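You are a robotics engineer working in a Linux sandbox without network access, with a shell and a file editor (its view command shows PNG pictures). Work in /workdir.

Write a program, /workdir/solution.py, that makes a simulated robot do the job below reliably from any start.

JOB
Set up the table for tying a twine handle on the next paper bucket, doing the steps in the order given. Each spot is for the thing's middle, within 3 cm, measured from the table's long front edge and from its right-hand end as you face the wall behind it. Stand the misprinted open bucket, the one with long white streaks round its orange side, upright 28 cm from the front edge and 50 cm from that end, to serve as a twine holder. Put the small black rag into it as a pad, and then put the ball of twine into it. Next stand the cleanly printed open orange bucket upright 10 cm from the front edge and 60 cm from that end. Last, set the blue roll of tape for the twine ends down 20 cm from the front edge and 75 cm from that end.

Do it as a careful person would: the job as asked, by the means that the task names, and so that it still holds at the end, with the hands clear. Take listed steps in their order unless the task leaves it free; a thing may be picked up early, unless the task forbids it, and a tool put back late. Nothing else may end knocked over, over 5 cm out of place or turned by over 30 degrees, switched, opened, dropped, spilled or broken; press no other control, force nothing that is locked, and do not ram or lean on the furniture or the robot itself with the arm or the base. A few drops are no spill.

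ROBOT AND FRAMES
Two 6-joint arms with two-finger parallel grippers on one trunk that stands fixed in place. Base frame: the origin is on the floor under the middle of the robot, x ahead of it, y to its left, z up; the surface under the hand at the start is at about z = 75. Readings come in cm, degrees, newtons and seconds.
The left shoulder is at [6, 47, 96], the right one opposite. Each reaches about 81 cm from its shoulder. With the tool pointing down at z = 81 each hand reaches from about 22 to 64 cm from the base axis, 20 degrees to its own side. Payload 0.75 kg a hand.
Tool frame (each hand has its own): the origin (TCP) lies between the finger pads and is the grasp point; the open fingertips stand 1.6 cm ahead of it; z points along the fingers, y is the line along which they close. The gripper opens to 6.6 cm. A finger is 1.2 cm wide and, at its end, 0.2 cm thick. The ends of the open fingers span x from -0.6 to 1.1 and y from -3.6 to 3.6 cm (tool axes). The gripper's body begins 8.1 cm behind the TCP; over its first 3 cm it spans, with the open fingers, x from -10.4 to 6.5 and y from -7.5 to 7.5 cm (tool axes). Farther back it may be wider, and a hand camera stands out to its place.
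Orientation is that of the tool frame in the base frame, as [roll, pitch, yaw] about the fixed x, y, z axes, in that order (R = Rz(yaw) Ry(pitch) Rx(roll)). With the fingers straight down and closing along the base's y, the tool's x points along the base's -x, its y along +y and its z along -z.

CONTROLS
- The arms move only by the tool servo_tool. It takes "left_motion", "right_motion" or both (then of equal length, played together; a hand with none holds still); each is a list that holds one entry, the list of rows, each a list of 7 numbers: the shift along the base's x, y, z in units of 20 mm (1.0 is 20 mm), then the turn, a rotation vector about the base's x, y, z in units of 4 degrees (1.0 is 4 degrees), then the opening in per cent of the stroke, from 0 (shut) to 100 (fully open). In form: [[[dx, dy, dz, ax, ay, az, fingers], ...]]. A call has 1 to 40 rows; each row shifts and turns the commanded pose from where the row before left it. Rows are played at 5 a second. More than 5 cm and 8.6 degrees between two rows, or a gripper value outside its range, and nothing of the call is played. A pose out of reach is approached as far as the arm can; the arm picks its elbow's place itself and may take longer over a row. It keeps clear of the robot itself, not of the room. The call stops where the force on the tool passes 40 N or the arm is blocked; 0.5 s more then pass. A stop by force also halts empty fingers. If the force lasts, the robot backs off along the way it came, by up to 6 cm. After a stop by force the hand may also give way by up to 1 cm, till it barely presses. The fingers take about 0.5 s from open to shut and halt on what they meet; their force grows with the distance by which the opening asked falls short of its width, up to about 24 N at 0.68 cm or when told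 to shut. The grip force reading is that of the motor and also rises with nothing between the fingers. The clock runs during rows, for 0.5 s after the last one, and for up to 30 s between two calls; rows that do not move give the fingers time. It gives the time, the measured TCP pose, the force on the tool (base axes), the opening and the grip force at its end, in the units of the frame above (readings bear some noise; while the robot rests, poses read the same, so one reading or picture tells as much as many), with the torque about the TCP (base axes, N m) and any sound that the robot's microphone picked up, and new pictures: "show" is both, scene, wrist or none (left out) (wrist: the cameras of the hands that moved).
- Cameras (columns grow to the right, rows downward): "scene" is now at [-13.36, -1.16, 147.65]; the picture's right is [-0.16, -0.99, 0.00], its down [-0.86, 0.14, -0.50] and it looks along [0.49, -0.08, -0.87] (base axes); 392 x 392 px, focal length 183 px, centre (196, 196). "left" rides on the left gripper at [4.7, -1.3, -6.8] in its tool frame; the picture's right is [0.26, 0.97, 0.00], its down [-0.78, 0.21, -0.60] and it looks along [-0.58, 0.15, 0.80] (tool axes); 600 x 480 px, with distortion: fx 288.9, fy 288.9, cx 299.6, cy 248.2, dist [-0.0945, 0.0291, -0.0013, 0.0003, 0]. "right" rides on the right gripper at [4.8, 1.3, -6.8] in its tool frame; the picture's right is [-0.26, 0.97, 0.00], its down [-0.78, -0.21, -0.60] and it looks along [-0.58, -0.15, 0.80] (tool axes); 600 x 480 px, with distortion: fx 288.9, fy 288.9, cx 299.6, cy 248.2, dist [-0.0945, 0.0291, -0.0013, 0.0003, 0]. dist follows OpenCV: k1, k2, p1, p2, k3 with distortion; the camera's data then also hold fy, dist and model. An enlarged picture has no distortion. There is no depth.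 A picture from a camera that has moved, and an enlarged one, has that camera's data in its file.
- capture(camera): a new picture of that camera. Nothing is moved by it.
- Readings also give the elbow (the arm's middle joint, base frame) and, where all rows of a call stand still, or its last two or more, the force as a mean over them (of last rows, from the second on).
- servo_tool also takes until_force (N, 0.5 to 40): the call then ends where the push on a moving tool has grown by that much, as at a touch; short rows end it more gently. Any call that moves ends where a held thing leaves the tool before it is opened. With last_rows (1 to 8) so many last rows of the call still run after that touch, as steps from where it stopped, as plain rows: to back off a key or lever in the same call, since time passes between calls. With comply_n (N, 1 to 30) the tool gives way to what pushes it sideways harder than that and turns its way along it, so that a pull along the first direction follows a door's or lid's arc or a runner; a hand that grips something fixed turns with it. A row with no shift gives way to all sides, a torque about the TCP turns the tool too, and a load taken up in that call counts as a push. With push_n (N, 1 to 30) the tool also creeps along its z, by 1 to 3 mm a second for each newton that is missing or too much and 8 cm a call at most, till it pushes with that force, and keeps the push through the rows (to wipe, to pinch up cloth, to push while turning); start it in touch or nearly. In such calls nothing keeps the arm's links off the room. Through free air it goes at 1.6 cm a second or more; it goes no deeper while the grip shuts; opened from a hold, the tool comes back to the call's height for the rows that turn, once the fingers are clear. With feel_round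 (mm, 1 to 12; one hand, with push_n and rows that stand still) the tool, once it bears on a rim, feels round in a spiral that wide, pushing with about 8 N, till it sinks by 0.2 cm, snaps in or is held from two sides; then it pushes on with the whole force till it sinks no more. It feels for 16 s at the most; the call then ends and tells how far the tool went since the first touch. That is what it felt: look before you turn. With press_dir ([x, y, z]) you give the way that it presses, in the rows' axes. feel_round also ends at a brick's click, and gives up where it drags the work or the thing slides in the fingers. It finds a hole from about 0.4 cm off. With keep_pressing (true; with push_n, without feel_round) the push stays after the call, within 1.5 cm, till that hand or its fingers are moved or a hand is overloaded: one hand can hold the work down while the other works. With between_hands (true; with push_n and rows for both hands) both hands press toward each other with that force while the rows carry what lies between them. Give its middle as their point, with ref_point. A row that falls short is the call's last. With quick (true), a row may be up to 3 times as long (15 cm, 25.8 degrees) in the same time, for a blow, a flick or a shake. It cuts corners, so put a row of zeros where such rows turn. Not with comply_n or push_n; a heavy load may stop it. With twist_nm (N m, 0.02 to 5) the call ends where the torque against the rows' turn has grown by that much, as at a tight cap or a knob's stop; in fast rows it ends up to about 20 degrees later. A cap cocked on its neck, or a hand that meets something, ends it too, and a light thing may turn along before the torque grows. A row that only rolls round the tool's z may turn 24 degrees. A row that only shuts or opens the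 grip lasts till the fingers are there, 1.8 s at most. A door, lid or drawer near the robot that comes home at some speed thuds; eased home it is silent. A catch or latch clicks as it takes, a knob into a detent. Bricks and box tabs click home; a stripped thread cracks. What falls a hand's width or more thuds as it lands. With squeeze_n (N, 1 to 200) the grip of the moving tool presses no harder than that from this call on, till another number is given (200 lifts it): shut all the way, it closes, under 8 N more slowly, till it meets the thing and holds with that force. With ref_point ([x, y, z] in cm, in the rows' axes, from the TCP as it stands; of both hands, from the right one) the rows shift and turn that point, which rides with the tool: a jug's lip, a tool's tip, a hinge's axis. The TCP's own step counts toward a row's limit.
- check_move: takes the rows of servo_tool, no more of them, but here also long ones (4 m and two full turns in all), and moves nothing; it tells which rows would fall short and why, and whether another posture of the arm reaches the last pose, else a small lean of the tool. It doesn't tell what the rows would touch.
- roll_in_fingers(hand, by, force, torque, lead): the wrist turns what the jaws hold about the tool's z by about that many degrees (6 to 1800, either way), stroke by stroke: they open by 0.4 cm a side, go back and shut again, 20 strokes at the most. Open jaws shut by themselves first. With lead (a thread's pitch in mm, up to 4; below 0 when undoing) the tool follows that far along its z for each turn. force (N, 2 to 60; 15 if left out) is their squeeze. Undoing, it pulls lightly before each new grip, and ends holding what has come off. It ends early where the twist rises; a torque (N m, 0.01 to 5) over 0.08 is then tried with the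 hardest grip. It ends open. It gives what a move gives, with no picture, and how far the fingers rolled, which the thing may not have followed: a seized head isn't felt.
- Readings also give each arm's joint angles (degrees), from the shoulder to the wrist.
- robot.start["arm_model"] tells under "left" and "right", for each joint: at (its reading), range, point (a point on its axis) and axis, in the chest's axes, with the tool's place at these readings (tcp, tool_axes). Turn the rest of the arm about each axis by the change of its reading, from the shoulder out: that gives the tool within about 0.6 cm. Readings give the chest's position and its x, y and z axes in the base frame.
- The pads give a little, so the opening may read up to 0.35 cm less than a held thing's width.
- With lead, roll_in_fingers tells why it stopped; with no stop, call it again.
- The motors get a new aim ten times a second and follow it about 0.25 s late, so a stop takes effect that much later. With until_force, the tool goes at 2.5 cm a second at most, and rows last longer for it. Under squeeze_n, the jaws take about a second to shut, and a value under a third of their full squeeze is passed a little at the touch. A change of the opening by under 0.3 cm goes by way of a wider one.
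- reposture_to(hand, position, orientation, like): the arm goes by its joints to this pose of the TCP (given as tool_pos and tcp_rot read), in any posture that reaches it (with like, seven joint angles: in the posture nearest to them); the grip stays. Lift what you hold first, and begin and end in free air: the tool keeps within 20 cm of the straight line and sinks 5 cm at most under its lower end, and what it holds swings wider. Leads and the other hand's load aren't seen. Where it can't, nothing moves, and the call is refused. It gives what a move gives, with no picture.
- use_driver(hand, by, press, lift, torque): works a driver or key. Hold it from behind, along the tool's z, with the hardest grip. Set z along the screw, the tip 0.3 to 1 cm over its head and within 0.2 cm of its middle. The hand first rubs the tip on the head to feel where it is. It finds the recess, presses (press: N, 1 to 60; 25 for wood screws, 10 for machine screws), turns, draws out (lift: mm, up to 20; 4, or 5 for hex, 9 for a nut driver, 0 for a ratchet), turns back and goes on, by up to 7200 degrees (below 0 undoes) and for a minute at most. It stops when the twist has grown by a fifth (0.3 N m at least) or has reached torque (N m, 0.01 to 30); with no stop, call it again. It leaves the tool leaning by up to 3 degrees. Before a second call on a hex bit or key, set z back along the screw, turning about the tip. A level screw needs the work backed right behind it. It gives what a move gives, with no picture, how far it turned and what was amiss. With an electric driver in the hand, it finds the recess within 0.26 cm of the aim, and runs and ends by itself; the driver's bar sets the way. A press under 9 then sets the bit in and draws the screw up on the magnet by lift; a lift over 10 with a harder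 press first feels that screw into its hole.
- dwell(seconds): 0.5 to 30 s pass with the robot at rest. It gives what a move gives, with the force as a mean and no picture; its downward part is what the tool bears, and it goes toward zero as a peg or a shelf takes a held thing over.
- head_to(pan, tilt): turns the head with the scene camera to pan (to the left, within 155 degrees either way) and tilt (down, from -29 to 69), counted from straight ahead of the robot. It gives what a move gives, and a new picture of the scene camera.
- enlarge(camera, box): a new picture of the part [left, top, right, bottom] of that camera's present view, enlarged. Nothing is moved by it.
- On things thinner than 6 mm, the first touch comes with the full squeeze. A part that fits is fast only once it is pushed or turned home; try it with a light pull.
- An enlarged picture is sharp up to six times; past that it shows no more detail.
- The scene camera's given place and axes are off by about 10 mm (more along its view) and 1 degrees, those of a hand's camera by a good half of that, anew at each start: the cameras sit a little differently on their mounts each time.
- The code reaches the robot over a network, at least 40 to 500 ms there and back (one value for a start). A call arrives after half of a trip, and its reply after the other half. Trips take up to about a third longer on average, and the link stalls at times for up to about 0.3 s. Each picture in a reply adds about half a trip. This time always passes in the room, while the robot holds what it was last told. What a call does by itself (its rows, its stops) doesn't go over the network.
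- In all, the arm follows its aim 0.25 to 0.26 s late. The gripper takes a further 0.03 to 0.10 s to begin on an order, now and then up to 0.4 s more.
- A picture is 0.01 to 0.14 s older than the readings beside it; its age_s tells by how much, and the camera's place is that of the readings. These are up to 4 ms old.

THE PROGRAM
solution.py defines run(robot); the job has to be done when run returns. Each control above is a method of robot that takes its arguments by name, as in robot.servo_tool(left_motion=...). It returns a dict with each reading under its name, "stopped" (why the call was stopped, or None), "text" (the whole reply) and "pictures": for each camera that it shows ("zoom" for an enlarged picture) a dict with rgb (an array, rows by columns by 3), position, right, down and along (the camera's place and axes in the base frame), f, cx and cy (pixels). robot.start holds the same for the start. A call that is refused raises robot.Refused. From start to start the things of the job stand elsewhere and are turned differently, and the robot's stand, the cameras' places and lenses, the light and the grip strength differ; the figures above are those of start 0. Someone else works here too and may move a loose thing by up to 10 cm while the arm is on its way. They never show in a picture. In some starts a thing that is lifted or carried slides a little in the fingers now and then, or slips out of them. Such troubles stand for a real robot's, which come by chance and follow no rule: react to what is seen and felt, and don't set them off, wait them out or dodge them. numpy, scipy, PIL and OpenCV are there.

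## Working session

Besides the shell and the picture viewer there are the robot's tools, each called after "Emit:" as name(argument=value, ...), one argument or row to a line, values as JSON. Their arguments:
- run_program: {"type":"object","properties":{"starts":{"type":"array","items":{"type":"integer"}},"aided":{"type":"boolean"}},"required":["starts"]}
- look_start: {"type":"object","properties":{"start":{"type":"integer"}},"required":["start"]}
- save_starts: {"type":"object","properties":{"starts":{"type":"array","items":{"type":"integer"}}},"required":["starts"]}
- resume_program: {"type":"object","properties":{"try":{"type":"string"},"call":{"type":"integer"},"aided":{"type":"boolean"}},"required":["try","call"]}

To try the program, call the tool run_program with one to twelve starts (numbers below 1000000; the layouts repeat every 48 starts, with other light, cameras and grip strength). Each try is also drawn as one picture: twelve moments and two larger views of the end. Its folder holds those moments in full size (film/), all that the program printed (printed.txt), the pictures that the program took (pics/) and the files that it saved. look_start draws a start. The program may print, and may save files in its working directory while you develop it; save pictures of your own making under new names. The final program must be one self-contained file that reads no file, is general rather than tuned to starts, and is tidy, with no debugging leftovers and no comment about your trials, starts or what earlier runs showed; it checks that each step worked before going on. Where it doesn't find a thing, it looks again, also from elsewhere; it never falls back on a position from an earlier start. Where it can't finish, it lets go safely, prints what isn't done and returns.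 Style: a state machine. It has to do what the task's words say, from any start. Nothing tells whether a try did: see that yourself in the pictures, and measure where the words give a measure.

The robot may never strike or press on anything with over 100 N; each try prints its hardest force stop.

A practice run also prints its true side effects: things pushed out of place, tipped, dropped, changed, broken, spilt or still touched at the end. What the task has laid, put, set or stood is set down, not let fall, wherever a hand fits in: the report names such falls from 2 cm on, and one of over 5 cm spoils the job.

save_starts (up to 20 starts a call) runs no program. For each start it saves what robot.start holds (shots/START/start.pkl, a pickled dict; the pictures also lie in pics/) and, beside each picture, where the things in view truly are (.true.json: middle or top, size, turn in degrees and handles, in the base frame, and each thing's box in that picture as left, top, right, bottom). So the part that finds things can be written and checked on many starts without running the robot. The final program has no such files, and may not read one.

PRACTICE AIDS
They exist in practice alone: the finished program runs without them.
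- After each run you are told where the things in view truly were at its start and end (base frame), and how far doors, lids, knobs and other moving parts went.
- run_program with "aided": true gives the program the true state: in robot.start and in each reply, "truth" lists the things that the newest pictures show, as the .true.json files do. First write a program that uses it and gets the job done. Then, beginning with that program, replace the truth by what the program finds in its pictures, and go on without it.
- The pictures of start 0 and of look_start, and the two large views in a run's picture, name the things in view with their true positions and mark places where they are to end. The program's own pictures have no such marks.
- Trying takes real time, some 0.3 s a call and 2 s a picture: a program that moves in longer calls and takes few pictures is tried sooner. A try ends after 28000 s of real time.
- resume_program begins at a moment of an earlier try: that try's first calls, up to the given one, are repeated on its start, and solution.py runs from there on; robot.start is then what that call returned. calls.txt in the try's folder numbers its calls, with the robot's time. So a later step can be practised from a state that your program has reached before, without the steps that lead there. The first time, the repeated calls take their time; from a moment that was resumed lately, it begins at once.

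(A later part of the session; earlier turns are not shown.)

```bash
cd /workdir; ls; ls src dev; wc -l src/*.py; cat dev/build.sh; cat dev/ed.py; cat dev/tail.py
```

```text
dev
pics
runs
shots
solution.py
src
start0
dev:
build.sh
carry.sh
cloth.py
common.py
data.pkl
dlib.py
e1.py
e2.py
e3.py
e4.py
e5.py
e6.py
e7.py
e8.py
ed.py
explib.py
explib2.py
held.py
hid.py
lib.py
m1.png
m2.png
mkdata.py
mont.py
p1.py
rel.py
show.py
src_v0
t1.py
t10.py
t11.py
t12.py
t13.py
t14.py
t2.py
t3.py
t4.py
t5.py
t6.py
t7.py
t8.py
t9.py
tab.py
tail.py
x1.py
x2.py
x3.py

src:
a_base.py
b_arm.py
c_find.py
d_hand.py
e_plan.py
f_job.py
  260 src/a_base.py
   75 src/b_arm.py
  239 src/c_find.py
  266 src/d_hand.py
  379 src/e_plan.py
  367 src/f_job.py
 1586 total
#!/bin/bash
cd /workdir
if [ "$1" = final ]; then cat src/*.py > solution.py; else cat src/*.py dev/tail.py > solution.py; fi
python3 -c "import ast;ast.parse(open('solution.py').read())"; wc -l solution.py
def sub(f,a,b):
    s=open(f).read(); assert s.count(a)==1,(f,a,s.count(a)); open(f,'w').write(s.replace(a,b))
A='src/a_base.py'; B='src/b_arm.py'; C='src/c_find.py'; D='src/d_hand.py'; P='src/e_plan.py'; J='src/f_job.py'; T='dev/tail.py'


# ======== development logging ========
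import pickle, time
_F = open('dev.txt', 'w'); _T = {}; _N = [0]; _LOOKS = []
_NAME = {'misprinted bucket': 'misprinted bucket', 'clean bucket': 'blank bucket', 'rag': 'rag', 'ball of twine': 'ball of twine', 'tape': 'masking tape'}
np.set_printoptions(precision=2, suppress=True, linewidth=200)
def _log(*a): print(_N[0], *a, file=_F, flush=True)
def _note(r):
    for t in (r.get('truth') or [])[::-1]: _T[t['name']] = dict(t, at=_N[0])
def _tr(n):
    t = _T.get(_NAME.get(n, n))
    return None if t is None else {k: t[k] for k in ('at', 'centre', 'tilt', 'corners') if k in t}
def _wrap(cls, name, after):
    f = getattr(cls, name)
    def g(self, *a, **k):
        r = f(self, *a, **k); after(self, r, *a, **k); return r
    setattr(cls, name, g)
def _call(self, r, name, **k):
    _N[0] += 1; _note(r)
    extra = [l for l in r['text'].split('\n') if not l.startswith(('left_', 'right_', 'time', 'chest', 'head', 'left joints', 'right joints'))]
    if name == 'servo_tool' and extra: _log('   TEXT', extra)
_wrap(Rig, 'call', _call)
_J = []
def _held(h, p, R):
    j = _J[0]
    t = j.thing and j.hand is h and h.opening == 0 and _tr(j.thing.name)
    return f'HELD{(np.array(t["centre"]) - p) @ R} z{t["centre"][2]} tl{t.get("tilt")}' if t and t['at'] == _N[0] else ''
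def _play(self, r, commands, speed, rest=1, **k):
    d = self.rig.readings; s = self.side; p, R = self.pose(); lean, yaw, roll = posture(s, p, R)
    _log(f'  {s[0]} p{p} ln{np.degrees(norm(lean)):.0f} yw{yaw:.0f} lag{self.read()[0]-self.command[0]} F{d[s+"_force"]} w{self.width()} t{d["time_s"]}', _held(self, p, R), k or '', r or '')
_wrap(Hand, 'play', _play)
_look = Hand.look
def _hlook(self, *a, **k):
    p, R = self.pose(); n = len(self.cloths); r = _look(self, *a, **k); q, S = self.pose()
    _log(f'  look {self.side[0]}', f'innov{q-p} {np.degrees(rotvec(S@R.T))}' if len(self.cloths) > n else 'NO CLOTH')
    if r is not None: _LOOKS.append(dict(n=_N[0], cam=self.side, R=r.view.R, C=r.view.C, cloth=np.median(self.cloths, 0), pose=(q, S), width=self.width(), load=self.load, truth=dict(_T), fit=len(self.cloths) > n))
    return r
Hand.look = _hlook
_wrap(Head, 'look', lambda self, r, *a: _LOOKS.append(dict(n=_N[0], cam='zoom', R=r.view.R, C=r.view.C, cloth=self.cloth, truth=dict(_T))))
for _c in (Bucket, Ball, Tape, Rag):
    def _found(self, r, colours, area, table):
        t = _tr(self.name)
        _log(f'   find {self.name}:', r, self.place, getattr(self, 'axis', ''), '' if t is None or self.place is None else f'err{self.place - t["centre"][:2]} at{t["at"]} z{t["centre"][2]} tilt{t.get("tilt")}')
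    _wrap(_c, 'find', _found)
for _f in ('rim_share', 'floor_share', 'streakiness', 'find_corner', 'find_stack'):
    def _mk(name, f):
        def g(*a, **k):
            r = f(*a, **k); _log('   ', name, r); return r
        return g
    globals()[_f] = _mk(_f, globals()[_f])
_ps = plan_step
def plan_step(hands, table, thing):
    t0 = time.process_time(); r = _ps(hands, table, thing); _log('   plan', thing.name, r[0].side, r[1], r[2], f'{time.process_time()-t0:.1f}s'); return r
_pp = Job.withdraw
def _withdraw(self):
    _log('   before release', _tr(self.thing.name)); _pp(self)
Job.withdraw = _withdraw
for _s in ('survey', 'identify', 'choose', 'search', 'reach', 'take', 'carry', 'put', 'check', 'recover', 'give_up'):
    def _mk(name, f):
        def g(self):
            _log('STATE', name, self.thing and self.thing.name, self.thing and _tr(self.thing.name) or '')
            try: return f(self)
            except Setback as e: _log('SETBACK', e); raise
        return g
    setattr(Job, _s, _mk(_s, getattr(Job, _s)))
def run(robot):
    _note(robot.start); j = Job(robot); _J.append(j)
    try: j.run()
    finally:
        _log('END', j.table.corner, j.table.stacks, len(j.table.heap)); pickle.dump((_LOOKS, j.table.corner, j.table.heap), open('looks.pkl', 'wb'))
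```

```bash
cd /workdir; cat src/a_base.py src/b_arm.py
```

```text
"""Sets up the table for tying a twine handle on a paper bucket.

The checks of the tablecloth serve as a ruler: every picture is registered to
them, which gives the true pose of its camera, and so of the hand that bears it.
All lengths are in cm, all places in the base frame as the cloth fixes it.
"""
import copy

import cv2
import numpy as np
from scipy.ndimage import map_coordinates
from scipy.optimize import least_squares
from scipy.spatial.transform import Rotation

TABLE_Z, TABLE_DEPTH = 75.0, 72.0
CHECK = 4.242                                # period of the cloth's pattern
UP = np.array([0.0, 0.0, 1.0])
DOWN = np.diag([-1.0, 1.0, -1.0])            # tool axes with the fingers down


def unit(v):
    v = np.asarray(v, float)
    return v / np.maximum(np.linalg.norm(v, axis=-1, keepdims=True), 1e-9)


def norm(v):
    return np.linalg.norm(v, axis=-1)


def turn(vector):
    """Matrix of a rotation vector in radians (or of an array of them)."""
    return Rotation.from_rotvec(np.reshape(vector, (-1, 3))).as_matrix().reshape(np.shape(vector) + (3,))


def rotvec(matrix):
    return Rotation.from_matrix(matrix).as_rotvec()


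def heading(degrees):
    a = np.radians(degrees)
    return np.stack([np.cos(a), np.sin(a), np.zeros_like(a)], -1)


def at_height(xy, z):
    xy = np.asarray(xy, float)[..., :2]
    return np.concatenate([xy, np.full(xy.shape[:-1] + (1,), float(z))], -1)


def ring(radius, z, count):
    return radius * heading(np.arange(count) * 360.0 / count) + z * UP


def blur(image, sigma):
    return cv2.GaussianBlur(np.asarray(image, np.float32), (0, 0), sigma)


def lookup(image, uv):
    return map_coordinates(image, [uv[..., 1], uv[..., 0]], order=1, mode="nearest")


def wrap(value, period):
    return (value + period / 2) % period - period / 2


def ramp(value, zero, one):
    return np.clip((value - zero) / (one - zero), 0, 1).astype(np.float32)


def bearing(v):
    return np.degrees(np.arctan2(v[..., 1], v[..., 0]))


def options(*choices):
    """Every combination of the choices, as one flat array for each."""
    return [a.ravel().astype(float) for a in np.meshgrid(*choices, indexing="ij")]


def box(xs, ys, zs):
    return np.stack(options(xs, ys, zs), -1)


def placed(points, p, R):
    """Points of the tool frame in the base frame, for one pose of the tool or an array of poses."""
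    return points @ np.swapaxes(R, -1, -2) + p[..., None, :]


# ---------------------------------------------------------------- pictures

class View:
    """A picture with the pose (R: rows right, down, along; C: place) of its camera."""

    def __init__(self, picture):
        self.rgb = picture["rgb"]
        self.R = Rotation.from_matrix([picture[k] for k in ("right", "down", "along")]).as_matrix()
        self.C = np.array(picture["position"], float)
        self.f = np.array([picture["f"], picture.get("fy", picture["f"])], float)
        self.centre = np.array([picture["cx"], picture["cy"]], float) - 0.5
        self.dist = np.array(picture.get("dist", np.zeros(5)), float)
        self.size = np.array(self.rgb.shape[1::-1])
        self.smooth = blur(self.rgb, 0.8)
        self.cloth_colour = None

    def project(self, points):
        c = (np.asarray(points, float) - self.C) @ self.R.T
        depth = np.maximum(c[..., 2], 1e-3)
        x, y = c[..., 0] / depth, c[..., 1] / depth
        k1, k2, p1, p2, k3 = self.dist
        r2 = np.minimum(x * x + y * y, 2.5)
        k = 1 + r2 * (k1 + r2 * (k2 + r2 * k3))
        u = x * k + 2 * p1 * x * y + p2 * (r2 + 2 * x * x)
        v = y * k + 2 * p2 * x * y + p1 * (r2 + 2 * y * y)
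        return np.clip(np.stack([u, v], -1) * self.f + self.centre, -9999, 9999)

    def rays(self, uv):
        uv = np.asarray(uv, float)
        matrix = np.array([[self.f[0], 0, self.centre[0]], [0, self.f[1], self.centre[1]], [0, 0, 1]])
        flat = cv2.undistortPointsIter(uv.reshape(-1, 1, 2), matrix, self.dist, None, None, (3, 20, 1e-6))
        flat = flat.reshape(-1, 2)
        return unit(np.c_[flat, np.ones(len(flat))] @ self.R).reshape(uv.shape[:-1] + (3,))

    def on_plane(self, uv, z):
        d = self.rays(uv)
        return self.C + d * ((z - self.C[2]) / np.minimum(d[..., 2:], -1e-3))

    def inside(self, uv, margin=1):
        return np.all((uv >= margin) & (uv <= self.size - 1 - margin), -1)

    def sample(self, image, grid):
        """The image's values at a 2-D array of points in space; 0 outside the picture."""
        uv = self.project(grid).astype(np.float32)
        return cv2.remap(image, uv[..., 0], uv[..., 1], cv2.INTER_LINEAR)


def table_grid(x_range, y_range, step, z=TABLE_Z):
    x, y = np.meshgrid(np.arange(*x_range, step), np.arange(*y_range, step), indexing="ij")
    return np.stack([x, y, np.full_like(x, z)], -1)


def robust_solve(rows, values, weights, damping):
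    x = np.zeros(rows.shape[1])
    for _ in range(5):
        residual = values - rows @ x
        spread = max(1.5 * np.median(abs(residual)), 0.01)
        w = weights / (1 + (residual / spread / 2) ** 2)
        x = np.linalg.solve(rows.T @ (rows * w[:, None]) + damping * np.eye(len(x)), rows.T @ (values * w))
    return x, spread


def fit_cloth(view, rough):
    """Turns and lifts the camera till the checks lie square and at their true size.

    Returns (phase of the pattern in x and y, area of cloth used), or None with
    the view left as it was.
    """
    before = view.R, view.C
    log = np.log(view.smooth + 4)
    tint = log[..., 2] - log[..., 0]
    lit = (view.smooth.mean(2) > 0.3 * np.percentile(view.smooth, 75)) & (view.smooth.max(2) < 250)
    grid = table_grid((15, 100), (-65, 65), CHECK / 8)
    k = 2 * np.pi / CHECK
    waves = [np.exp(-1j * k * grid[..., i]) for i in (0, 1)]
    coarse_rounds = 6 if rough else 3
    usable = lit
    for round_ in range(coarse_rounds + 3):
        mask = cv2.erode(usable.astype(np.float32), np.ones((5, 5), np.uint8), borderValue=0)
        seen = view.sample(np.dstack([tint * mask, mask]), grid)
        dx, dy, dz = np.moveaxis(grid - view.C, -1, 0)
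        w = (seen[..., 1] > 0.99) & (view.f[0] * CHECK * -dz / (dx * dx + dy * dy + dz * dz) > 5)
        signal = np.clip(seen[..., 0] - blur(seen[..., 0] * w, 5) / (blur(w, 5) + 1e-3), -0.15, 0.15) * w
        sigma = 5 if round_ < coarse_rounds else 7
        energy = np.sqrt(blur(signal ** 2, sigma) * blur(w, sigma)) + 1e-3
        local = [(blur(signal * e.real, sigma) + 1j * blur(signal * e.imag, sigma)) / energy for e in waves]
        good = np.clip((np.minimum(*map(abs, local)) - 0.2) / 0.15, 0, 1) * w * (blur(w, sigma) > 0.6)
        if (good > 0).sum() < 200:
            view.R, view.C = before
            return None
        usable = lit & (abs(tint - np.median(seen[..., 0][good > 0])) < 0.3)
        slopes = [np.stack([-dx * dy / dz, dz + dx * dx / dz, -dy, -dx / dz], -1),
                  np.stack([-dz - dy * dy / dz, dx * dy / dz, dx, -dy / dz], -1)]
        parts = []
        if round_ < coarse_rounds:           # from the phase steps between neighbours
            for z, slope in zip(local, slopes):
                for a, b in ((np.s_[4::2, ::2], np.s_[:-4:2, ::2]), (np.s_[::2, 4::2], np.s_[::2, :-4:2])):
                    both = good[a] * good[b]
                    use = both > 0
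                    parts.append(((slope[a] - slope[b])[use], np.angle(z[a] * z[b].conj())[use] / k, both[use]))
        else:                                # from the phase itself
            use = good > 0
            phase = np.array([np.angle((z * good).sum()) for z in local])
            for i, (z, slope) in enumerate(zip(local, slopes)):
                rows = np.c_[slope[use], np.tile(np.eye(2)[i], (use.sum(), 1))]
                parts.append((rows, np.angle(z[use] * np.exp(-1j * phase[i])) / k, good[use]))
        rows, values, weights = (np.concatenate(p) for p in zip(*parts))
        if len(values) < 30:
            view.R, view.C = before
            return None
        step, spread = robust_solve(rows, values, weights, 1e-3)
        view.R = view.R @ turn(step[:3]).T
        view.C = view.C + step[3] * UP
    area = good.sum() * (CHECK / 8) ** 2
    if spread > 0.09 or area < 150 or norm(rotvec(view.R.T @ before[0])) > 0.25 or abs(view.C[2] - before[1][2]) > 4:
        view.R, view.C = before
        return None
    view.cloth_colour = np.median(view.sample(view.smooth, grid)[good > 0], 0)
    return phase / k + step[4:], area


def finger_outline():
    """Points on the outline of the open fingers (tool frame), with its direction and side there."""
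    points, tangents, sides = [], [], []
    for side in (-1, 1):
        a, b = np.array([0.76, 3.275 * side, 1.58]), np.array([-0.205, 3.275 * side, 1.58])
        outer, inner = np.array([0.21, 0.417 * side, -1]), np.array([-0.352, 0.096 * side, -1])
        edges = ((a + [0, 0.235 * side, 0], outer, np.linspace(0.25, 2.6, 12), 1),
                 (a, b - a, np.linspace(0.2, 0.8, 6), -1),
                 (b, inner, np.linspace(0.25, 4.0, 12), -1))
        for start, direction, steps, sense in edges:
            points += [start + t * direction for t in steps]
            tangents += [sense * direction] * len(steps)
            sides += [side] * len(steps)
    return np.array(points), np.array(tangents), np.array(sides)


def fit_mount(picture, mount):
    """The hand camera's pose in the tool frame, from the open fingers in its picture; None if unclear."""
    view = View(picture)
    grey = view.smooth.mean(2)
    points, tangents, sides = finger_outline()

    def outline(x):
        view.R, view.C = mount[0] @ turn(x[3:]).T, mount[1] + x[:3]
        uv = view.project(points)
        along = unit(view.project(points + 0.05 * tangents) - uv)
        return uv, np.c_[along[:, 1], -along[:, 0]] * sides[:, None]

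    _, normal = outline(np.zeros(6))
    axis = np.arange(-1.7, 1.71, 0.1)
    shifts = np.stack(np.meshgrid(axis, axis, axis), -1).reshape(-1, 3)
    uv = view.project(points - shifts[:, None])
    log = np.log(blur(grey, 1.2) + 8)
    within = lookup(log, uv - 3 * normal)
    score = (np.clip(lookup(log, uv + 3 * normal) - within, -0.3, 0.8) - 0.1 * within).mean(1)
    x = np.r_[shifts[score.argmax()], 0, 0, 0]
    for reach in (5, 3):
        uv, normal = outline(x)
        steps = np.arange(-reach, reach + 0.01, 0.25)
        line = uv[:, None] + normal[:, None] * steps[:, None]
        rise = lookup(grey, line + normal[:, None]) - lookup(grey, line - normal[:, None])
        best = (rise * np.exp(-lookup(grey, line - 3 * normal[:, None]) / 40)).argmax(1)
        edge, clear = uv + normal * steps[best, None], rise[np.arange(len(uv)), best] > 5
        fit = least_squares(lambda x: np.r_[((outline(x)[0] - edge) * normal).sum(1) * clear / 0.5,
                                            x[:3] / 0.45, x[3:] / 0.007], x, loss="soft_l1")
        x = fit.x
    agree = clear & (abs(fit.fun[:len(points)]) < 2.5)
    if min(agree[sides == side].mean() for side in (-1, 1)) < 0.6:
        return None
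    outline(x)
    return view.R, view.C


# ---------------------------------------------------------------- arms

SHOULDER = {"left": np.array([6.0, 47.0, 96.0]), "right": np.array([6.0, -47.0, 96.0])}
STAND_X, STAND_Z = 18.3, 83.8                # front and top of the plate that bears the arms, with a margin
UPPER_ARM, FOREARM, HAND_LENGTH = 30.6, 30.0, 20.0
FULL_OPENING = 6.6


def arm_points(side, p, R):
    """Elbow and wrist of an arm whose tool has that pose (arrays of poses work too)."""
    wrist = p - HAND_LENGTH * R[..., 2]
    span = wrist - SHOULDER[side]
    length = np.minimum(norm(span), UPPER_ARM + FOREARM - 0.01)[..., None]
    along = unit(span)
    above = unit(UP - along * along[..., 2:])
    foot = (length ** 2 + UPPER_ARM ** 2 - FOREARM ** 2) / (2 * length)
    return SHOULDER[side] + along * foot + above * np.sqrt(np.maximum(UPPER_ARM ** 2 - foot ** 2, 0)), wrist


def jacobian(side, p, R):
    """Shift and turn of the tool for a turn of each joint."""
    elbow, wrist = arm_points(side, p, R)
    hinge, forearm = unit(np.cross(UP, wrist - SHOULDER[side])), unit(wrist - elbow)
    joints = ((SHOULDER[side], UP), (SHOULDER[side], hinge), (elbow, hinge), (wrist, forearm),
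              (wrist, unit(np.cross(forearm, R[:, 2]))), (wrist, R[:, 2]))
    return np.array([np.r_[np.cross(axis, p - point), axis] for point, axis in joints]).T


class PoseError:
    """How the true pose of a tool differs from its reading.

    A Gaussian process: offsets of the joints, plus a part that changes with the posture.
    """
    JOINTS = np.radians([1.5, 1.0, 1.0, 2.5, 2.5, 3.0]) ** 2
    COMMON = np.array([0.5, 0.5, 0.2, 0.005, 0.005, 0.005]) ** 2
    LOCAL = np.array([0.25, 0.25, 0.2, 0.012, 0.012, 0.012]) ** 2
    NOISE = np.array([0.06, 0.06, 0.05, 0.003, 0.003, 0.003]) ** 2

    def __init__(self, side):
        self.side = side
        self.poses, self.errors, self.noise, self.weights = [], [], [], None

    def describe(self, p, R):
        return np.r_[p, 12 * R.ravel()], jacobian(self.side, p, R)

    def kernel(self, a, b):
        near = np.exp(-norm(a[0] - b[0]) / 20)
        return (a[1] * self.JOINTS) @ b[1].T + np.diag(self.COMMON + self.LOCAL * near)

    def add(self, read, true, doubt):
        self.poses = self.poses[-24:] + [self.describe(*read)]
        self.errors = self.errors[-24:] + [np.r_[true[0] - read[0], rotvec(true[1] @ read[1].T)]]
        self.noise = [n * 1.5 for n in self.noise[-24:]] + [self.NOISE * doubt]
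        gram = np.block([[self.kernel(a, b) for b in self.poses] for a in self.poses])
        noise = np.minimum(np.concatenate(self.noise), np.tile(25 * self.NOISE, len(self.noise)))
        self.weights = np.linalg.solve(gram + np.diag(noise), np.concatenate(self.errors))

    def at(self, p, R):
        if self.weights is None:
            return np.zeros(6)
        here = self.describe(p, R)
        return np.hstack([self.kernel(here, b) for b in self.poses]) @ self.weights

    def to_true(self, p, R):
        e = self.at(p, R)
        return p + e[:3], turn(e[3:]) @ R

    def to_read(self, p, R):
        read = p, R
        for _ in range(2):
            e = self.at(*read)
            read = p - e[:3], turn(-e[3:]) @ R
        return read
```

```bash
cd /workdir; cat src/c_find.py
```

```text
# ---------------------------------------------------------------- finding things

RIM_Z, RIM_R, FOOT_R, FLOOR_Z = TABLE_Z + 14.4, 8.7, 6.9, TABLE_Z + 0.6
BALL_R = 3.7
TAPE_R, CORE_R, TAPE_Z = 5.6, 3.8, TABLE_Z + 2.5
RAG_Z = TABLE_Z + 1.3
FRONT_STRIP = 0.9                            # bare wood between the front edge and the cloth
CELL = 0.2                                   # grid step of the searches


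def wall_radius(z):
    return FOOT_R + (RIM_R - 0.25 - FOOT_R) * (z - TABLE_Z) / (RIM_Z - TABLE_Z)


class Colours:
    """What each pixel of a view looks like, judged against the colour of the cloth."""

    def __init__(self, view, cloth):
        self.view = view
        red, green, blue = np.moveaxis(np.log((view.smooth + 4) / (cloth + 4)).astype(np.float32), -1, 0)
        self.light, self.warm, self.lilac = (red + green + blue) / 3, red - blue, (red + blue) / 2 - green
        self.twine = ramp(self.warm, 0.27, 0.42) * ramp(self.warm, 1.3, 1.0) * ramp(self.lilac, -0.03, -0.08)
        self.white = ramp(abs(self.warm - 0.12), 0.35, 0.25) * ramp(self.lilac, -0.025, -0.055) * ramp(self.light, -1.1, -0.8)
        self.blue = ramp(self.warm, -0.25, -0.5)
        self.orange = ramp(red - green, 0.35, 0.6)
        self.green, self.pale = green, green - red
        self.clear = np.ones_like(red)

    def hide(self, *bodies):
        """Marks as unseen what lies behind the convex hull of each set of points."""
        for points in bodies:
            ahead = (points - self.view.C) @ self.view.R[2] > 0.3
            if ahead.sum() > 2:
                hull = cv2.convexHull(self.view.project(points[ahead]).round().astype(np.int32))
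                cv2.fillConvexPoly(self.clear, hull, 0)
        return self

    def behind(self, bodies):
        other = copy.copy(self)
        other.clear = self.clear.copy()
        return other.hide(*bodies)

    def flat(self, image, grid):
        """The image on a grid of points, zero where it is unseen, and where it is seen."""
        steep = unit(self.view.C - grid)[..., 2] > 0.4
        seen = ((self.view.sample(self.clear, grid) > 0.99) & steep).astype(np.float32)
        return self.view.sample(image, grid) * (seen if image.ndim == 2 else seen[..., None]), seen


def within(points, area):
    """Which points lie over an area ((x0, y0), (x1, y1))."""
    return np.all((points[..., :2] >= area[0]) & (points[..., :2] <= area[1]), -1)


def grid_round(area, margin, z, step=CELL):
    """Grid over an area and a margin round it, and which of its points lie in the area."""
    low, high = np.array(area, float)
    grid = table_grid(*zip(low - margin, high + margin), step, z)
    return grid, within(grid, area)


def ring_mean(values, seen, inner, outer, least, harmonic=0):
    """Mean of the seen values in a ring round each cell; fades where under `least` of it is seen."""
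    axis = np.arange(-int(outer / CELL) - 1, int(outer / CELL) + 2) * CELL
    offset = axis[:, None] + 1j * axis
    kernel = ramp(abs(offset), inner - CELL / 2, inner + CELL / 2) * ramp(abs(offset), outer + CELL / 2, outer - CELL / 2)
    kernel /= kernel.sum()

    def total(image, weights):
        return cv2.filter2D(image.astype(np.float32), -1, weights.astype(np.float32), borderType=cv2.BORDER_CONSTANT)

    turned = kernel * np.exp(1j * harmonic * np.angle(offset))
    result = total(values.real, turned.real) + (total(values.imag, turned.imag) if harmonic else 0)
    return result / np.maximum(total(seen, kernel), least)


def peaks(score, grid, least, apart):
    """Places of the best scores, best first."""
    found, score = [], score.copy()
    while score.max() > least and len(found) < 4:
        found.append(grid.reshape(-1, 3)[score.argmax(), :2])
        score[norm(grid[..., :2] - found[-1]) < apart] = 0
    return found


def find_buckets(colours, area):
    """Upright open buckets: an edge all along a rim's circle, white inside it."""
    grid, allowed = grid_round(area, RIM_R + 1, RIM_Z - 0.15)
    image, seen = colours.flat(np.dstack([colours.light, 1.5 * colours.warm, 3 * colours.lilac]), grid)
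    slopes = np.gradient(blur(image, 0.7), axis=(0, 1))
    edge = ((slopes[0] + 1j * slopes[1]) ** 2).sum(-1)
    sure = cv2.erode(seen, np.ones((5, 5), np.uint8))
    rim = ring_mean(edge / (abs(edge) + 0.05 ** 2) * sure, sure, RIM_R - 0.15, RIM_R + 0.15, 0.35, harmonic=2)
    white = ring_mean(*colours.flat(colours.white, grid), RIM_R - 2, RIM_R - 0.2, 0.3)
    beyond = ring_mean(*colours.flat(colours.white, grid), RIM_R + 0.4, RIM_R + 1, 0.3)
    return peaks(rim * np.clip(white - 0.5 * beyond, 0, 1) * allowed, grid, 0.3, 2 * RIM_R - 3)


def find_tapes(colours, area):
    """Rolls of tape lying flat: a blue ring round a hole."""
    grid, allowed = grid_round(area, TAPE_R + 1, TAPE_Z)
    blue, seen = colours.flat(colours.blue, grid)
    score = ring_mean(blue, seen, CORE_R + 0.35, TAPE_R - 0.1, 0.45) - ring_mean(blue, seen, CORE_R - 0.8, CORE_R + 0.25, 0.2)
    return peaks(score * allowed, grid, 0.55, 2 * TAPE_R)


def ball_score(colours, grid):
    """How well a disc of twine with none round it fits a ball at each point of the grid."""
    ray = grid - colours.view.C
    across = unit(np.cross(ray, colours.view.R[0]))
    upward = np.cross(unit(ray), across)
    outline = BALL_R / np.sqrt(1 - np.minimum((BALL_R / norm(ray)[..., None]) ** 2, 0.5))

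    def share(image, sizes):
        samples = [colours.flat(image, grid + outline * (x * across + y * upward))
                   for size in sizes for x, y, _ in ring(size, 0, 20)]
        found, seen = np.mean(samples, 0)
        return found / np.maximum(seen, 0.5)

    return share(colours.twine, (0.5, 0.78, 0.9)) + share(1 - colours.twine, (1.03, 1.2)) - 1


def find_balls(colours, area, z=TABLE_Z + BALL_R + 0.1):
    grid, allowed = grid_round(area, 1, z, step=1.0)
    found = []
    for rough in peaks(ball_score(colours, grid) * allowed, grid, 0.45, 2 * BALL_R):
        fine, _ = grid_round((rough, rough), 1.5, z, step=0.1)
        found += peaks(blur(ball_score(colours, fine), 1), fine, 0.7, 2 * BALL_R)
    return found


def find_rags(colours, area, table):
    """Black patches with a sharp outline, as (middle, long axis, (length, width), seen whole)."""
    grid, allowed = grid_round(area, 9, RAG_Z)
    light, seen = colours.flat(colours.light, grid)
    seen = (seen > 0) & within(grid, table)
    if not seen.any():
        return []
    black = (seen & (light < np.percentile(light[seen], 60) - 0.7)).astype(np.uint8)
    black = cv2.morphologyEx(black, cv2.MORPH_OPEN, cv2.getStructuringElement(cv2.MORPH_ELLIPSE, (11, 11)))
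    count, labels = cv2.connectedComponents(black)
    found = []
    for patch in (labels == i for i in range(1, count)):
        away = cv2.distanceTransform((~patch).astype(np.uint8), cv2.DIST_L2, 3) * CELL
        border = (away > 0.3) & (away < 0.8)
        points = grid[patch][:, :2]
        if not 30 < len(points) * CELL ** 2 < 220 or not allowed[patch].any() or seen[border].mean() < 0.5:
            continue
        depth = np.median(light[border & seen]) - np.median(light[patch])
        if depth > 0.55:
            spread, axes = np.linalg.eigh(np.cov(points.T))
            found.append((depth, points.mean(0), at_height(axes[:, 1], 0), np.sqrt(12 * spread[::-1]), seen[border].mean() > 0.9))
    return [patch[1:] for patch in sorted(found, key=lambda patch: -patch[0])]


def streakiness(colours, place):
    """How far two pale bands run round the side of a bucket that faces the camera; None if too little shows."""
    angles = bearing(colours.view.C[:2] - place) + np.arange(-50, 51)
    z = np.arange(TABLE_Z + 3, RIM_Z - 2, 0.1)[:, None, None]
    wall = at_height(place, 0) + heading(angles) * wall_radius(z) + z * UP
    image, seen = colours.flat(np.dstack([colours.pale, colours.green]), wall)
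    facing = (unit(colours.view.C - wall) * (heading(angles) - 0.11 * UP)).sum(-1).min(0) > 0.1
    usable = facing & (seen.min(0) > 0)
    if usable.mean() < 0.7:
        return None
    pale, green = np.moveaxis(image[:, usable], -1, 0)
    orange = pale <= np.percentile(pale, 30, axis=0)
    above = [channel - (channel * orange).sum(0) / orange.sum(0) for channel in (pale, green)]
    streak = cv2.dilate(ramp(np.minimum(*above), 0.1, 0.2), np.ones((3, 1), np.uint8)).mean(1)
    return np.mean([half.max() for half in np.array_split(streak, 2)])


def find_corner(colours):
    """Where the table's front edge meets its right-hand end; None unless both show clearly."""
    grid = table_grid((5, 70), (-85, 0), CELL)
    image, seen = colours.flat(np.dstack([colours.light, colours.warm, colours.lilac]), grid)
    light, warm, lilac = np.moveaxis(image, -1, 0)
    cloth = seen * (abs(warm) < 0.3) * (lilac > -0.04) * (light > -0.8)
    corner = []
    for axis in (0, 1):
        level, sure, covered = (np.moveaxis(a, axis, 0) for a in (light, seen, cloth))
        lines = covered.sum(0) * CELL > 8
        level, sure, covered = level[:, lines], sure[:, lines], covered[:, lines]
        both = sure[4:] * sure[:-4]
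        rise = (ramp(level[4:] - level[:-4], 0.1, 0.8) * both).sum(1) / np.maximum(both.sum(1), 8 / CELL)
        share = covered.sum(1) / np.maximum(sure.sum(1), 8 / CELL)
        begins = int(np.argmax(blur(share[:, None], 3) > 0.3))
        near = np.arange(max(begins - int(7 / CELL), 0), min(begins + int(4 / CELL), len(rise)))
        if rise[near].max() < 0.3:
            return None
        corner.append(grid[0, 0, axis] + CELL * (near[blur(rise[:, None], 1)[near].argmax()] + 2))
    return np.array(corner) - (FRONT_STRIP, 0)


def find_stack(colours, area):
    """A stack of buckets upside down: orange higher up than one bucket, with rims and twine below."""
    grid, _ = grid_round(area, 0, 0, step=0.7)
    ray = unit(at_height(grid - colours.view.C, 0))
    across = np.cross(UP, ray)

    def share(image, heights, angles, radius):
        samples = [colours.flat(image, grid + radius * (y * across - x * ray) + z * UP)
                   for z in heights for x, y, _ in heading(np.array(angles))]
        found, seen = np.mean(samples, 0)
        return found / np.maximum(seen, 0.5)

    front, solid = (-70, -35, 0, 35, 70), ramp(colours.warm, 0.15, 0.3)
    score = (share(colours.orange, (RIM_Z + 1, RIM_Z + 4, RIM_Z + 7), front, 7.5)
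             * share(solid, (TABLE_Z + 1, TABLE_Z + 5, TABLE_Z + 9), front, RIM_R)
             * (1 - share(solid, (TABLE_Z,), front, RIM_R + 3)))
    return peaks(blur(score, 1), grid, 0.3, 3 * RIM_R)


def find_heap(colours, area):
    """Places where loose twine lies thick."""
    grid, _ = grid_round(area, 0, TABLE_Z + 1.5, step=0.5)
    twine, _ = colours.flat(colours.twine, grid)
    return grid[::6, ::6][blur(twine, 3)[::6, ::6] > 0.4][:, :2]


def rim_share(colours, middle):
    """Share of the visible part of a rim round that point which has white inside it and none outside."""
    uv = colours.view.project(middle + np.stack([ring(RIM_R + out, 0, 180) for out in (-1, 1)]))
    seen = np.all(colours.view.inside(uv) & (lookup(colours.clear, uv) > 0.99), 0)
    inner, outer = lookup(colours.white, uv)
    return (inner * (1 - outer))[seen].sum() / max(seen.sum(), 10)


def floor_share(colours, image, place, z):
    """Mean of the image over what shows of the inside of a bucket at that height; None if little shows."""
    grid, _ = grid_round((place, place), FOOT_R, z)
    floor = norm(grid[..., :2] - place) < FOOT_R - 0.7
    ray = colours.view.C - grid
    at_rim = grid + ray * (RIM_Z - z) / ray[..., 2:]
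    values, seen = colours.flat(image, grid)
    shows = floor & (seen > 0) & (norm(at_rim[..., :2] - place) < RIM_R - 0.6)
    return values[shows].mean() if shows.sum() > 0.5 * floor.sum() else None
```

```bash
cd /workdir; cat src/d_hand.py
```

```text
# ---------------------------------------------------------------- the robot

PARK = {"left": np.array([26.0, 36.0, 112.0]), "right": np.array([30.0, -38.0, 108.0])}
FULL_STRETCH, FULL_BEND = 58.0, 117.0        # from shoulder to wrist; of the wrist, in degrees
SAG, BORNE = 0.6, 1.9                        # how far a sinking hand stays above its command: free, and borne


class Setback(Exception):
    """A move or a look that did not work out."""


def tool_axes(lean, yaw):
    """Fingers down, turned by yaw degrees, then leaned by a level rotation vector."""
    return turn(lean) @ turn(np.radians(yaw)[..., None] * UP) @ DOWN


def posture(side, p, R):
    """Lean and yaw of a tool, with the yaw counted on from the arm's bearing, and the roll of its wrist."""
    lean = unit(np.cross(R[..., 2], UP)) * np.arccos(np.clip(-R[..., 2:, 2], -1, 1))
    arm = bearing(p - HAND_LENGTH * R[..., 2] - SHOULDER[side])
    roll = wrap(bearing((turn(-lean) @ R)[..., 1]) - 90 - arm, 360)
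    return lean, arm + roll, roll


def finger_points(width, side, grow=0.0):
    """Corners of a finger's cross-sections in the tool frame, from the tip back."""
    depths = np.linspace(-1.58, 8.1, 10)
    x0, x1, y0, y1 = (np.interp(depths, (-1.58, 4.4, 5.3, 8.1), sizes) for sizes in
                      ((-0.2, -2.3, -2.6, -3.0), (0.76, 2.2, 3.0, 2.6), (0.0, 0.6, 0.6, 0.6), (0.25, 2.8, 3.0, 3.2)))
    return np.concatenate([np.stack([x, side * (width / 2 + y), grow - depths], -1)
                           for x in (x0 - grow, x1 + grow) for y in (y0 - grow, y1 + grow)])


class Rig:
    """The link to the robot, its latest readings, and where the cloth's checks lie."""

    def __init__(self, robot):
        self.robot, self.readings, self.phase = robot, robot.start, None

    def call(self, name, **arguments):
        try:
            reply = getattr(self.robot, name)(**arguments)
        except self.robot.Refused as refusal:
            raise Setback(f"{name} was refused: {refusal}")
        if "left_tool_pos" in reply:
            self.readings = reply
        return reply

    def align(self, view, phase, drift=0.0):
        """Shifts a camera that has drifted that far from its expected place onto the nearest fitting check."""
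        if self.phase is None:
            self.phase = phase + drift
        view.C = view.C + at_height(wrap(phase + drift - self.phase, CHECK) - drift, 0)


def count_checks(colours, buckets):
    """Shifts a camera by whole checks where it shows known buckets that far off."""
    for known in buckets:
        for seen in find_buckets(colours, (known - 6, known + 6)):
            colours.view.C = colours.view.C + at_height(np.round((known - seen) / CHECK) * CHECK, 0)
            return


class Head:
    """The scene camera, kept aimed at the work and used through enlarged pictures."""

    def __init__(self, rig):
        self.rig, self.frame, self.correction, self.cloth = rig, None, None, None

    def enlarged(self, points):
        uv = self.frame.project(points)
        middle, half = (uv.max(0) + uv.min(0)) / 2, np.ptp(uv, axis=0).max() / 2
        edges = np.clip(np.r_[middle - half, middle + half], 0, self.frame.size[0]).round()
        return View(self.rig.call("enlarge", camera="scene", box=edges.astype(int).tolist())["pictures"]["zoom"])

    def aim(self, pan, tilt, points, buckets):
        """Turns the head and finds its true pose from the cloth round the points; False if that fails."""
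        self.frame = View(self.rig.call("head_to", pan=pan, tilt=tilt)["pictures"]["scene"])
        view = self.enlarged(points)
        given = view.R, view.C
        fit = fit_cloth(view, True)
        if fit:
            self.rig.align(view, fit[0])
            self.cloth = view.cloth_colour
            count_checks(Colours(view, self.cloth), buckets)
            self.correction = given[0].T @ view.R, view.C - given[1]
            self.correct(self.frame)
        return bool(fit)

    def correct(self, view):
        view.R, view.C = view.R @ self.correction[0], view.C + self.correction[1]
        return view

    def look(self, points):
        return Colours(self.correct(self.enlarged(points)), self.cloth)


class Hand:
    """An arm with its gripper and camera. Poses are true ones unless they are called read or command."""

    def __init__(self, rig, side):
        self.rig, self.side, self.error = rig, side, PoseError(side)
        self.command, self.opening, self.cloths, self.load = self.read(), 100, [], np.zeros((0, 3))
        k = 1 if side == "left" else -1
        axes = [[0.256 * k, 0.967, 0], [-0.7755, 0.205 * k, -0.597], [-0.577, 0.153 * k, 0.802]]
        drawn = Rotation.from_matrix(axes).as_matrix(), np.array([4.75, -1.25 * k, -6.77])
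        self.mount = fit_mount(rig.robot.start["pictures"][side], drawn) or drawn
        self.housing = np.concatenate([
            box((-2.4, 0, 2.4), (-7.5, -6.2, 6.2, 7.5), (-8.1, -10.5)), box((-3.5, 3.5), np.linspace(-5, 5, 7), -8.1),
            box(np.linspace(-11.7, -4.5, 6), (-2.1, 2.1), -9.4), box(-11.7, (-2.1, 2.1), (-11.5, -13.5)),
            box((4.5, 5.5, 6.5), (-0.3 * k, -2.5 * k), (-7.0, -9.3)), ring(4.5, -14, 8), ring(4.5, -HAND_LENGTH, 8)])

    def read(self):
        readings = self.rig.readings
        return (np.array(readings[self.side + "_tool_pos"], float),
                Rotation.from_euler("xyz", readings[self.side + "_tcp_rot"], degrees=True).as_matrix())

    def pose(self):
        return self.error.to_true(*self.read())

    def width(self):
        return self.rig.readings[self.side + "_gripper_width"]

    def look(self, picture=None, buckets=()):
        """Takes a picture and learns the hand's true pose from the cloth in it; None till cloth was seen."""
        view = View(picture or self.rig.call("capture", camera=self.side)["pictures"][self.side])
        p, R = self.pose()
        view.R, view.C = self.mount[0] @ R.T, p + R @ self.mount[1]
        covers = [finger_points(self.width(), side, 0.3) for side in (-1, 1)] + [self.load]
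        fit = fit_cloth(view, not self.cloths)
        if fit:
            self.cloths.append(view.cloth_colour)
            R = view.R.T @ self.mount[0]
            self.rig.align(view, fit[0], (view.C - R @ self.mount[1] - p)[:2])
        if not self.cloths:
            return None
        colours = Colours(view, np.median(self.cloths, 0))
        colours.hide(*[placed(points, view.C - R @ self.mount[1], R) for points in covers])
        if fit:
            count_checks(colours, buckets)
            self.error.add(self.read(), (view.C - R @ self.mount[1], R), max(1, 700 / fit[1]) ** 2)
        return colours

    # What poses cost and what they touch; these take arrays of poses.

    def fingers(self, p, R, opening):
        return placed(np.concatenate([finger_points(FULL_OPENING * opening / 100, side) for side in (-1, 1)]), p, R)

    def body(self, p, R):
        """Points on the gripper's housing and the underside of the forearm."""
        elbow, wrist = arm_points(self.side, p, R)
        forearm = [wrist + share * (elbow - wrist) + 4.5 * unit(np.cross(wrist - elbow, UP) * way / FOREARM - UP)
                   for share in (0.15, 0.35, 0.55, 0.75) for way in (-2, 0, 2)]
        return np.concatenate([placed(self.housing, p, R), np.stack(forearm, -2)], -2)

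    def silhouettes(self):
        """Sets of points whose convex hulls cover the arm and its load as they are now."""
        p, R = self.pose()
        elbow, wrist = arm_points(self.side, p, R)
        joint = box(*[(-4, 4)] * 3)
        return [self.fingers(p, R, self.opening), placed(self.housing, p, R), placed(self.load, p, R),
                np.r_[elbow + joint, wrist + joint]]

    def roughly_read(self, p, R):
        error = self.error.at(p.mean(0), R[len(R) // 2])
        return p - error[:3], turn(-error[3:]) @ R

    def stretch(self, p, R):
        """The line from shoulder to wrist, the forearm's direction, and the bend of the wrist in degrees."""
        elbow, wrist = arm_points(self.side, p, R)
        forearm = unit(wrist - elbow)
        return wrist - SHOULDER[self.side], forearm, np.degrees(np.arccos((forearm * R[..., 2]).sum(-1).clip(-1, 1)))

    def strain(self, p, R):
        """Zero for an easy posture, growing towards the arm's limits, infinite beyond them."""
        p, R = self.roughly_read(p, R)
        span, _, bend = self.stretch(p, R)
        shares = np.array([ramp(norm(span), 51, FULL_STRETCH), ramp(bend, 35, 22), ramp(bend, 105, FULL_BEND),
                           ramp(abs(posture(self.side, p, R)[2]), 100, 150)])
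        return np.where(shares.max(0) < 1, 3 * (shares ** 3).sum(0), np.inf)

    def eased(self, p, R):
        """The poses, leaned where they would overstretch the arm or overbend its wrist."""
        for _ in range(12):
            span, forearm, bend = self.stretch(*self.roughly_read(p, R))
            too_far = np.clip(norm(span) - (FULL_STRETCH - 0.3), 0, 2)[:, None] / HAND_LENGTH
            too_bent = np.radians(np.clip(bend - (FULL_BEND - 1), 0, 4))[:, None]
            R = turn(unit(np.cross(R[..., 2], span)) * too_far + unit(np.cross(R[..., 2], forearm)) * too_bent) @ R
        return p, R

    def between(self, *keys):
        """Poses in short steps through the key poses, never across the end of the wrist's roll."""
        marks = [np.r_[p, np.hstack(posture(self.side, p, R)[:2])] for p, R in keys]
        steps = [marks[0]]
        for a, b in zip(marks, marks[1:]):
            count = max(norm((b - a)[:3]) / 1.5, (np.degrees(norm((b - a)[3:6])) + abs(b - a)[6]) / 4)
            steps += list(np.linspace(a, b, int(np.ceil(count - 0.01)) + 1)[1:])
        steps = np.array(steps)
        return steps[:, :3], tool_axes(steps[:, 3:6], steps[:, 6])

    # Moving.

    def play(self, commands, speed, rest=1):
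        """Plays rows through the commands at `speed` cm a row; returns why that ended early, if it did."""
        rows, last = [], self.command
        for p, R in commands:
            shift, swing = p - last[0], np.degrees(rotvec(R @ last[1].T))
            count = int(max(np.ceil(norm(shift) / speed), np.ceil(norm(swing) / min(3 * speed, 8)), 1))
            rows += [np.r_[shift / 2 / count, swing / 4 / count, self.opening].tolist()] * count
            last = p, R
        rows += [[0, 0, 0, 0, 0, 0, self.opening]] * rest
        for first in range(0, len(rows), 40):
            reply = self.rig.call("servo_tool", **{self.side + "_motion": [rows[first:first + 40]]})
            if reply["stopped"] or "out of reach" in reply["text"]:
                self.command = self.read()
                return reply["stopped"] or "out of reach"
        self.command = last
        return None

    def follow(self, path, speed):
        stride = max(int(speed / 1.5), 1)
        poses = list(zip(*path))[::-1][:-1:stride][::-1]
        trouble = self.play([self.error.to_read(p, R) for p, R in poses], speed)
        if trouble:
            raise Setback(f"the {self.side} arm stopped: {trouble}")

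    def settle(self, p, tolerance):
        """Commands beyond the arm's lag till the tool is at p; returns how far off it stays."""
        for _ in range(4):
            miss = p - self.pose()[0]
            lead = self.command[0] + miss - self.read()[0]
            if norm(miss) < tolerance or norm(lead[:2]) > 2 or not -BORNE < lead[2] < 4:
                break
            trouble = self.play([(self.command[0] + miss, self.command[1])], 1.0)
            if trouble and trouble != "out of reach":
                raise Setback(f"the {self.side} arm stopped: {trouble}")
        return norm(p - self.pose()[0])

    def lower(self, p, R):
        """Goes down to a pose in ever shorter moves; False if something bears the hand before that.

        The force reading is mostly friction, so a touch is told from how far the hand stays above its command.
        """
        start = self.pose()
        way = start[0] - p
        for left in (15, 12, 9, 6, 3.5, 1.5, 0):
            if left < norm(way) - 1 or left == 0:
                share = left / max(norm(way), 1)
                goal = p + share * way - SAG * UP, turn(share * rotvec(start[1] @ R.T)) @ R
                self.follow(self.eased(*self.between(self.pose(), goal)), 1.0)
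                if self.read()[0][2] - self.command[0][2] > BORNE:
                    return False
        return True

    def unload(self):
        """Takes the arm's push off what the hand has come down on, so that it does not sink as it opens."""
        self.play([(at_height(self.command[0], self.read()[0][2] + 1), self.command[1])], 1.0)

    def grip(self, opening):
        """Moves the fingers, once more if a stop has halted them; returns the width that they reach."""
        self.opening = opening
        if self.play([], 1.0, rest=3):
            self.play([], 1.0, rest=3)
        return self.width()
```

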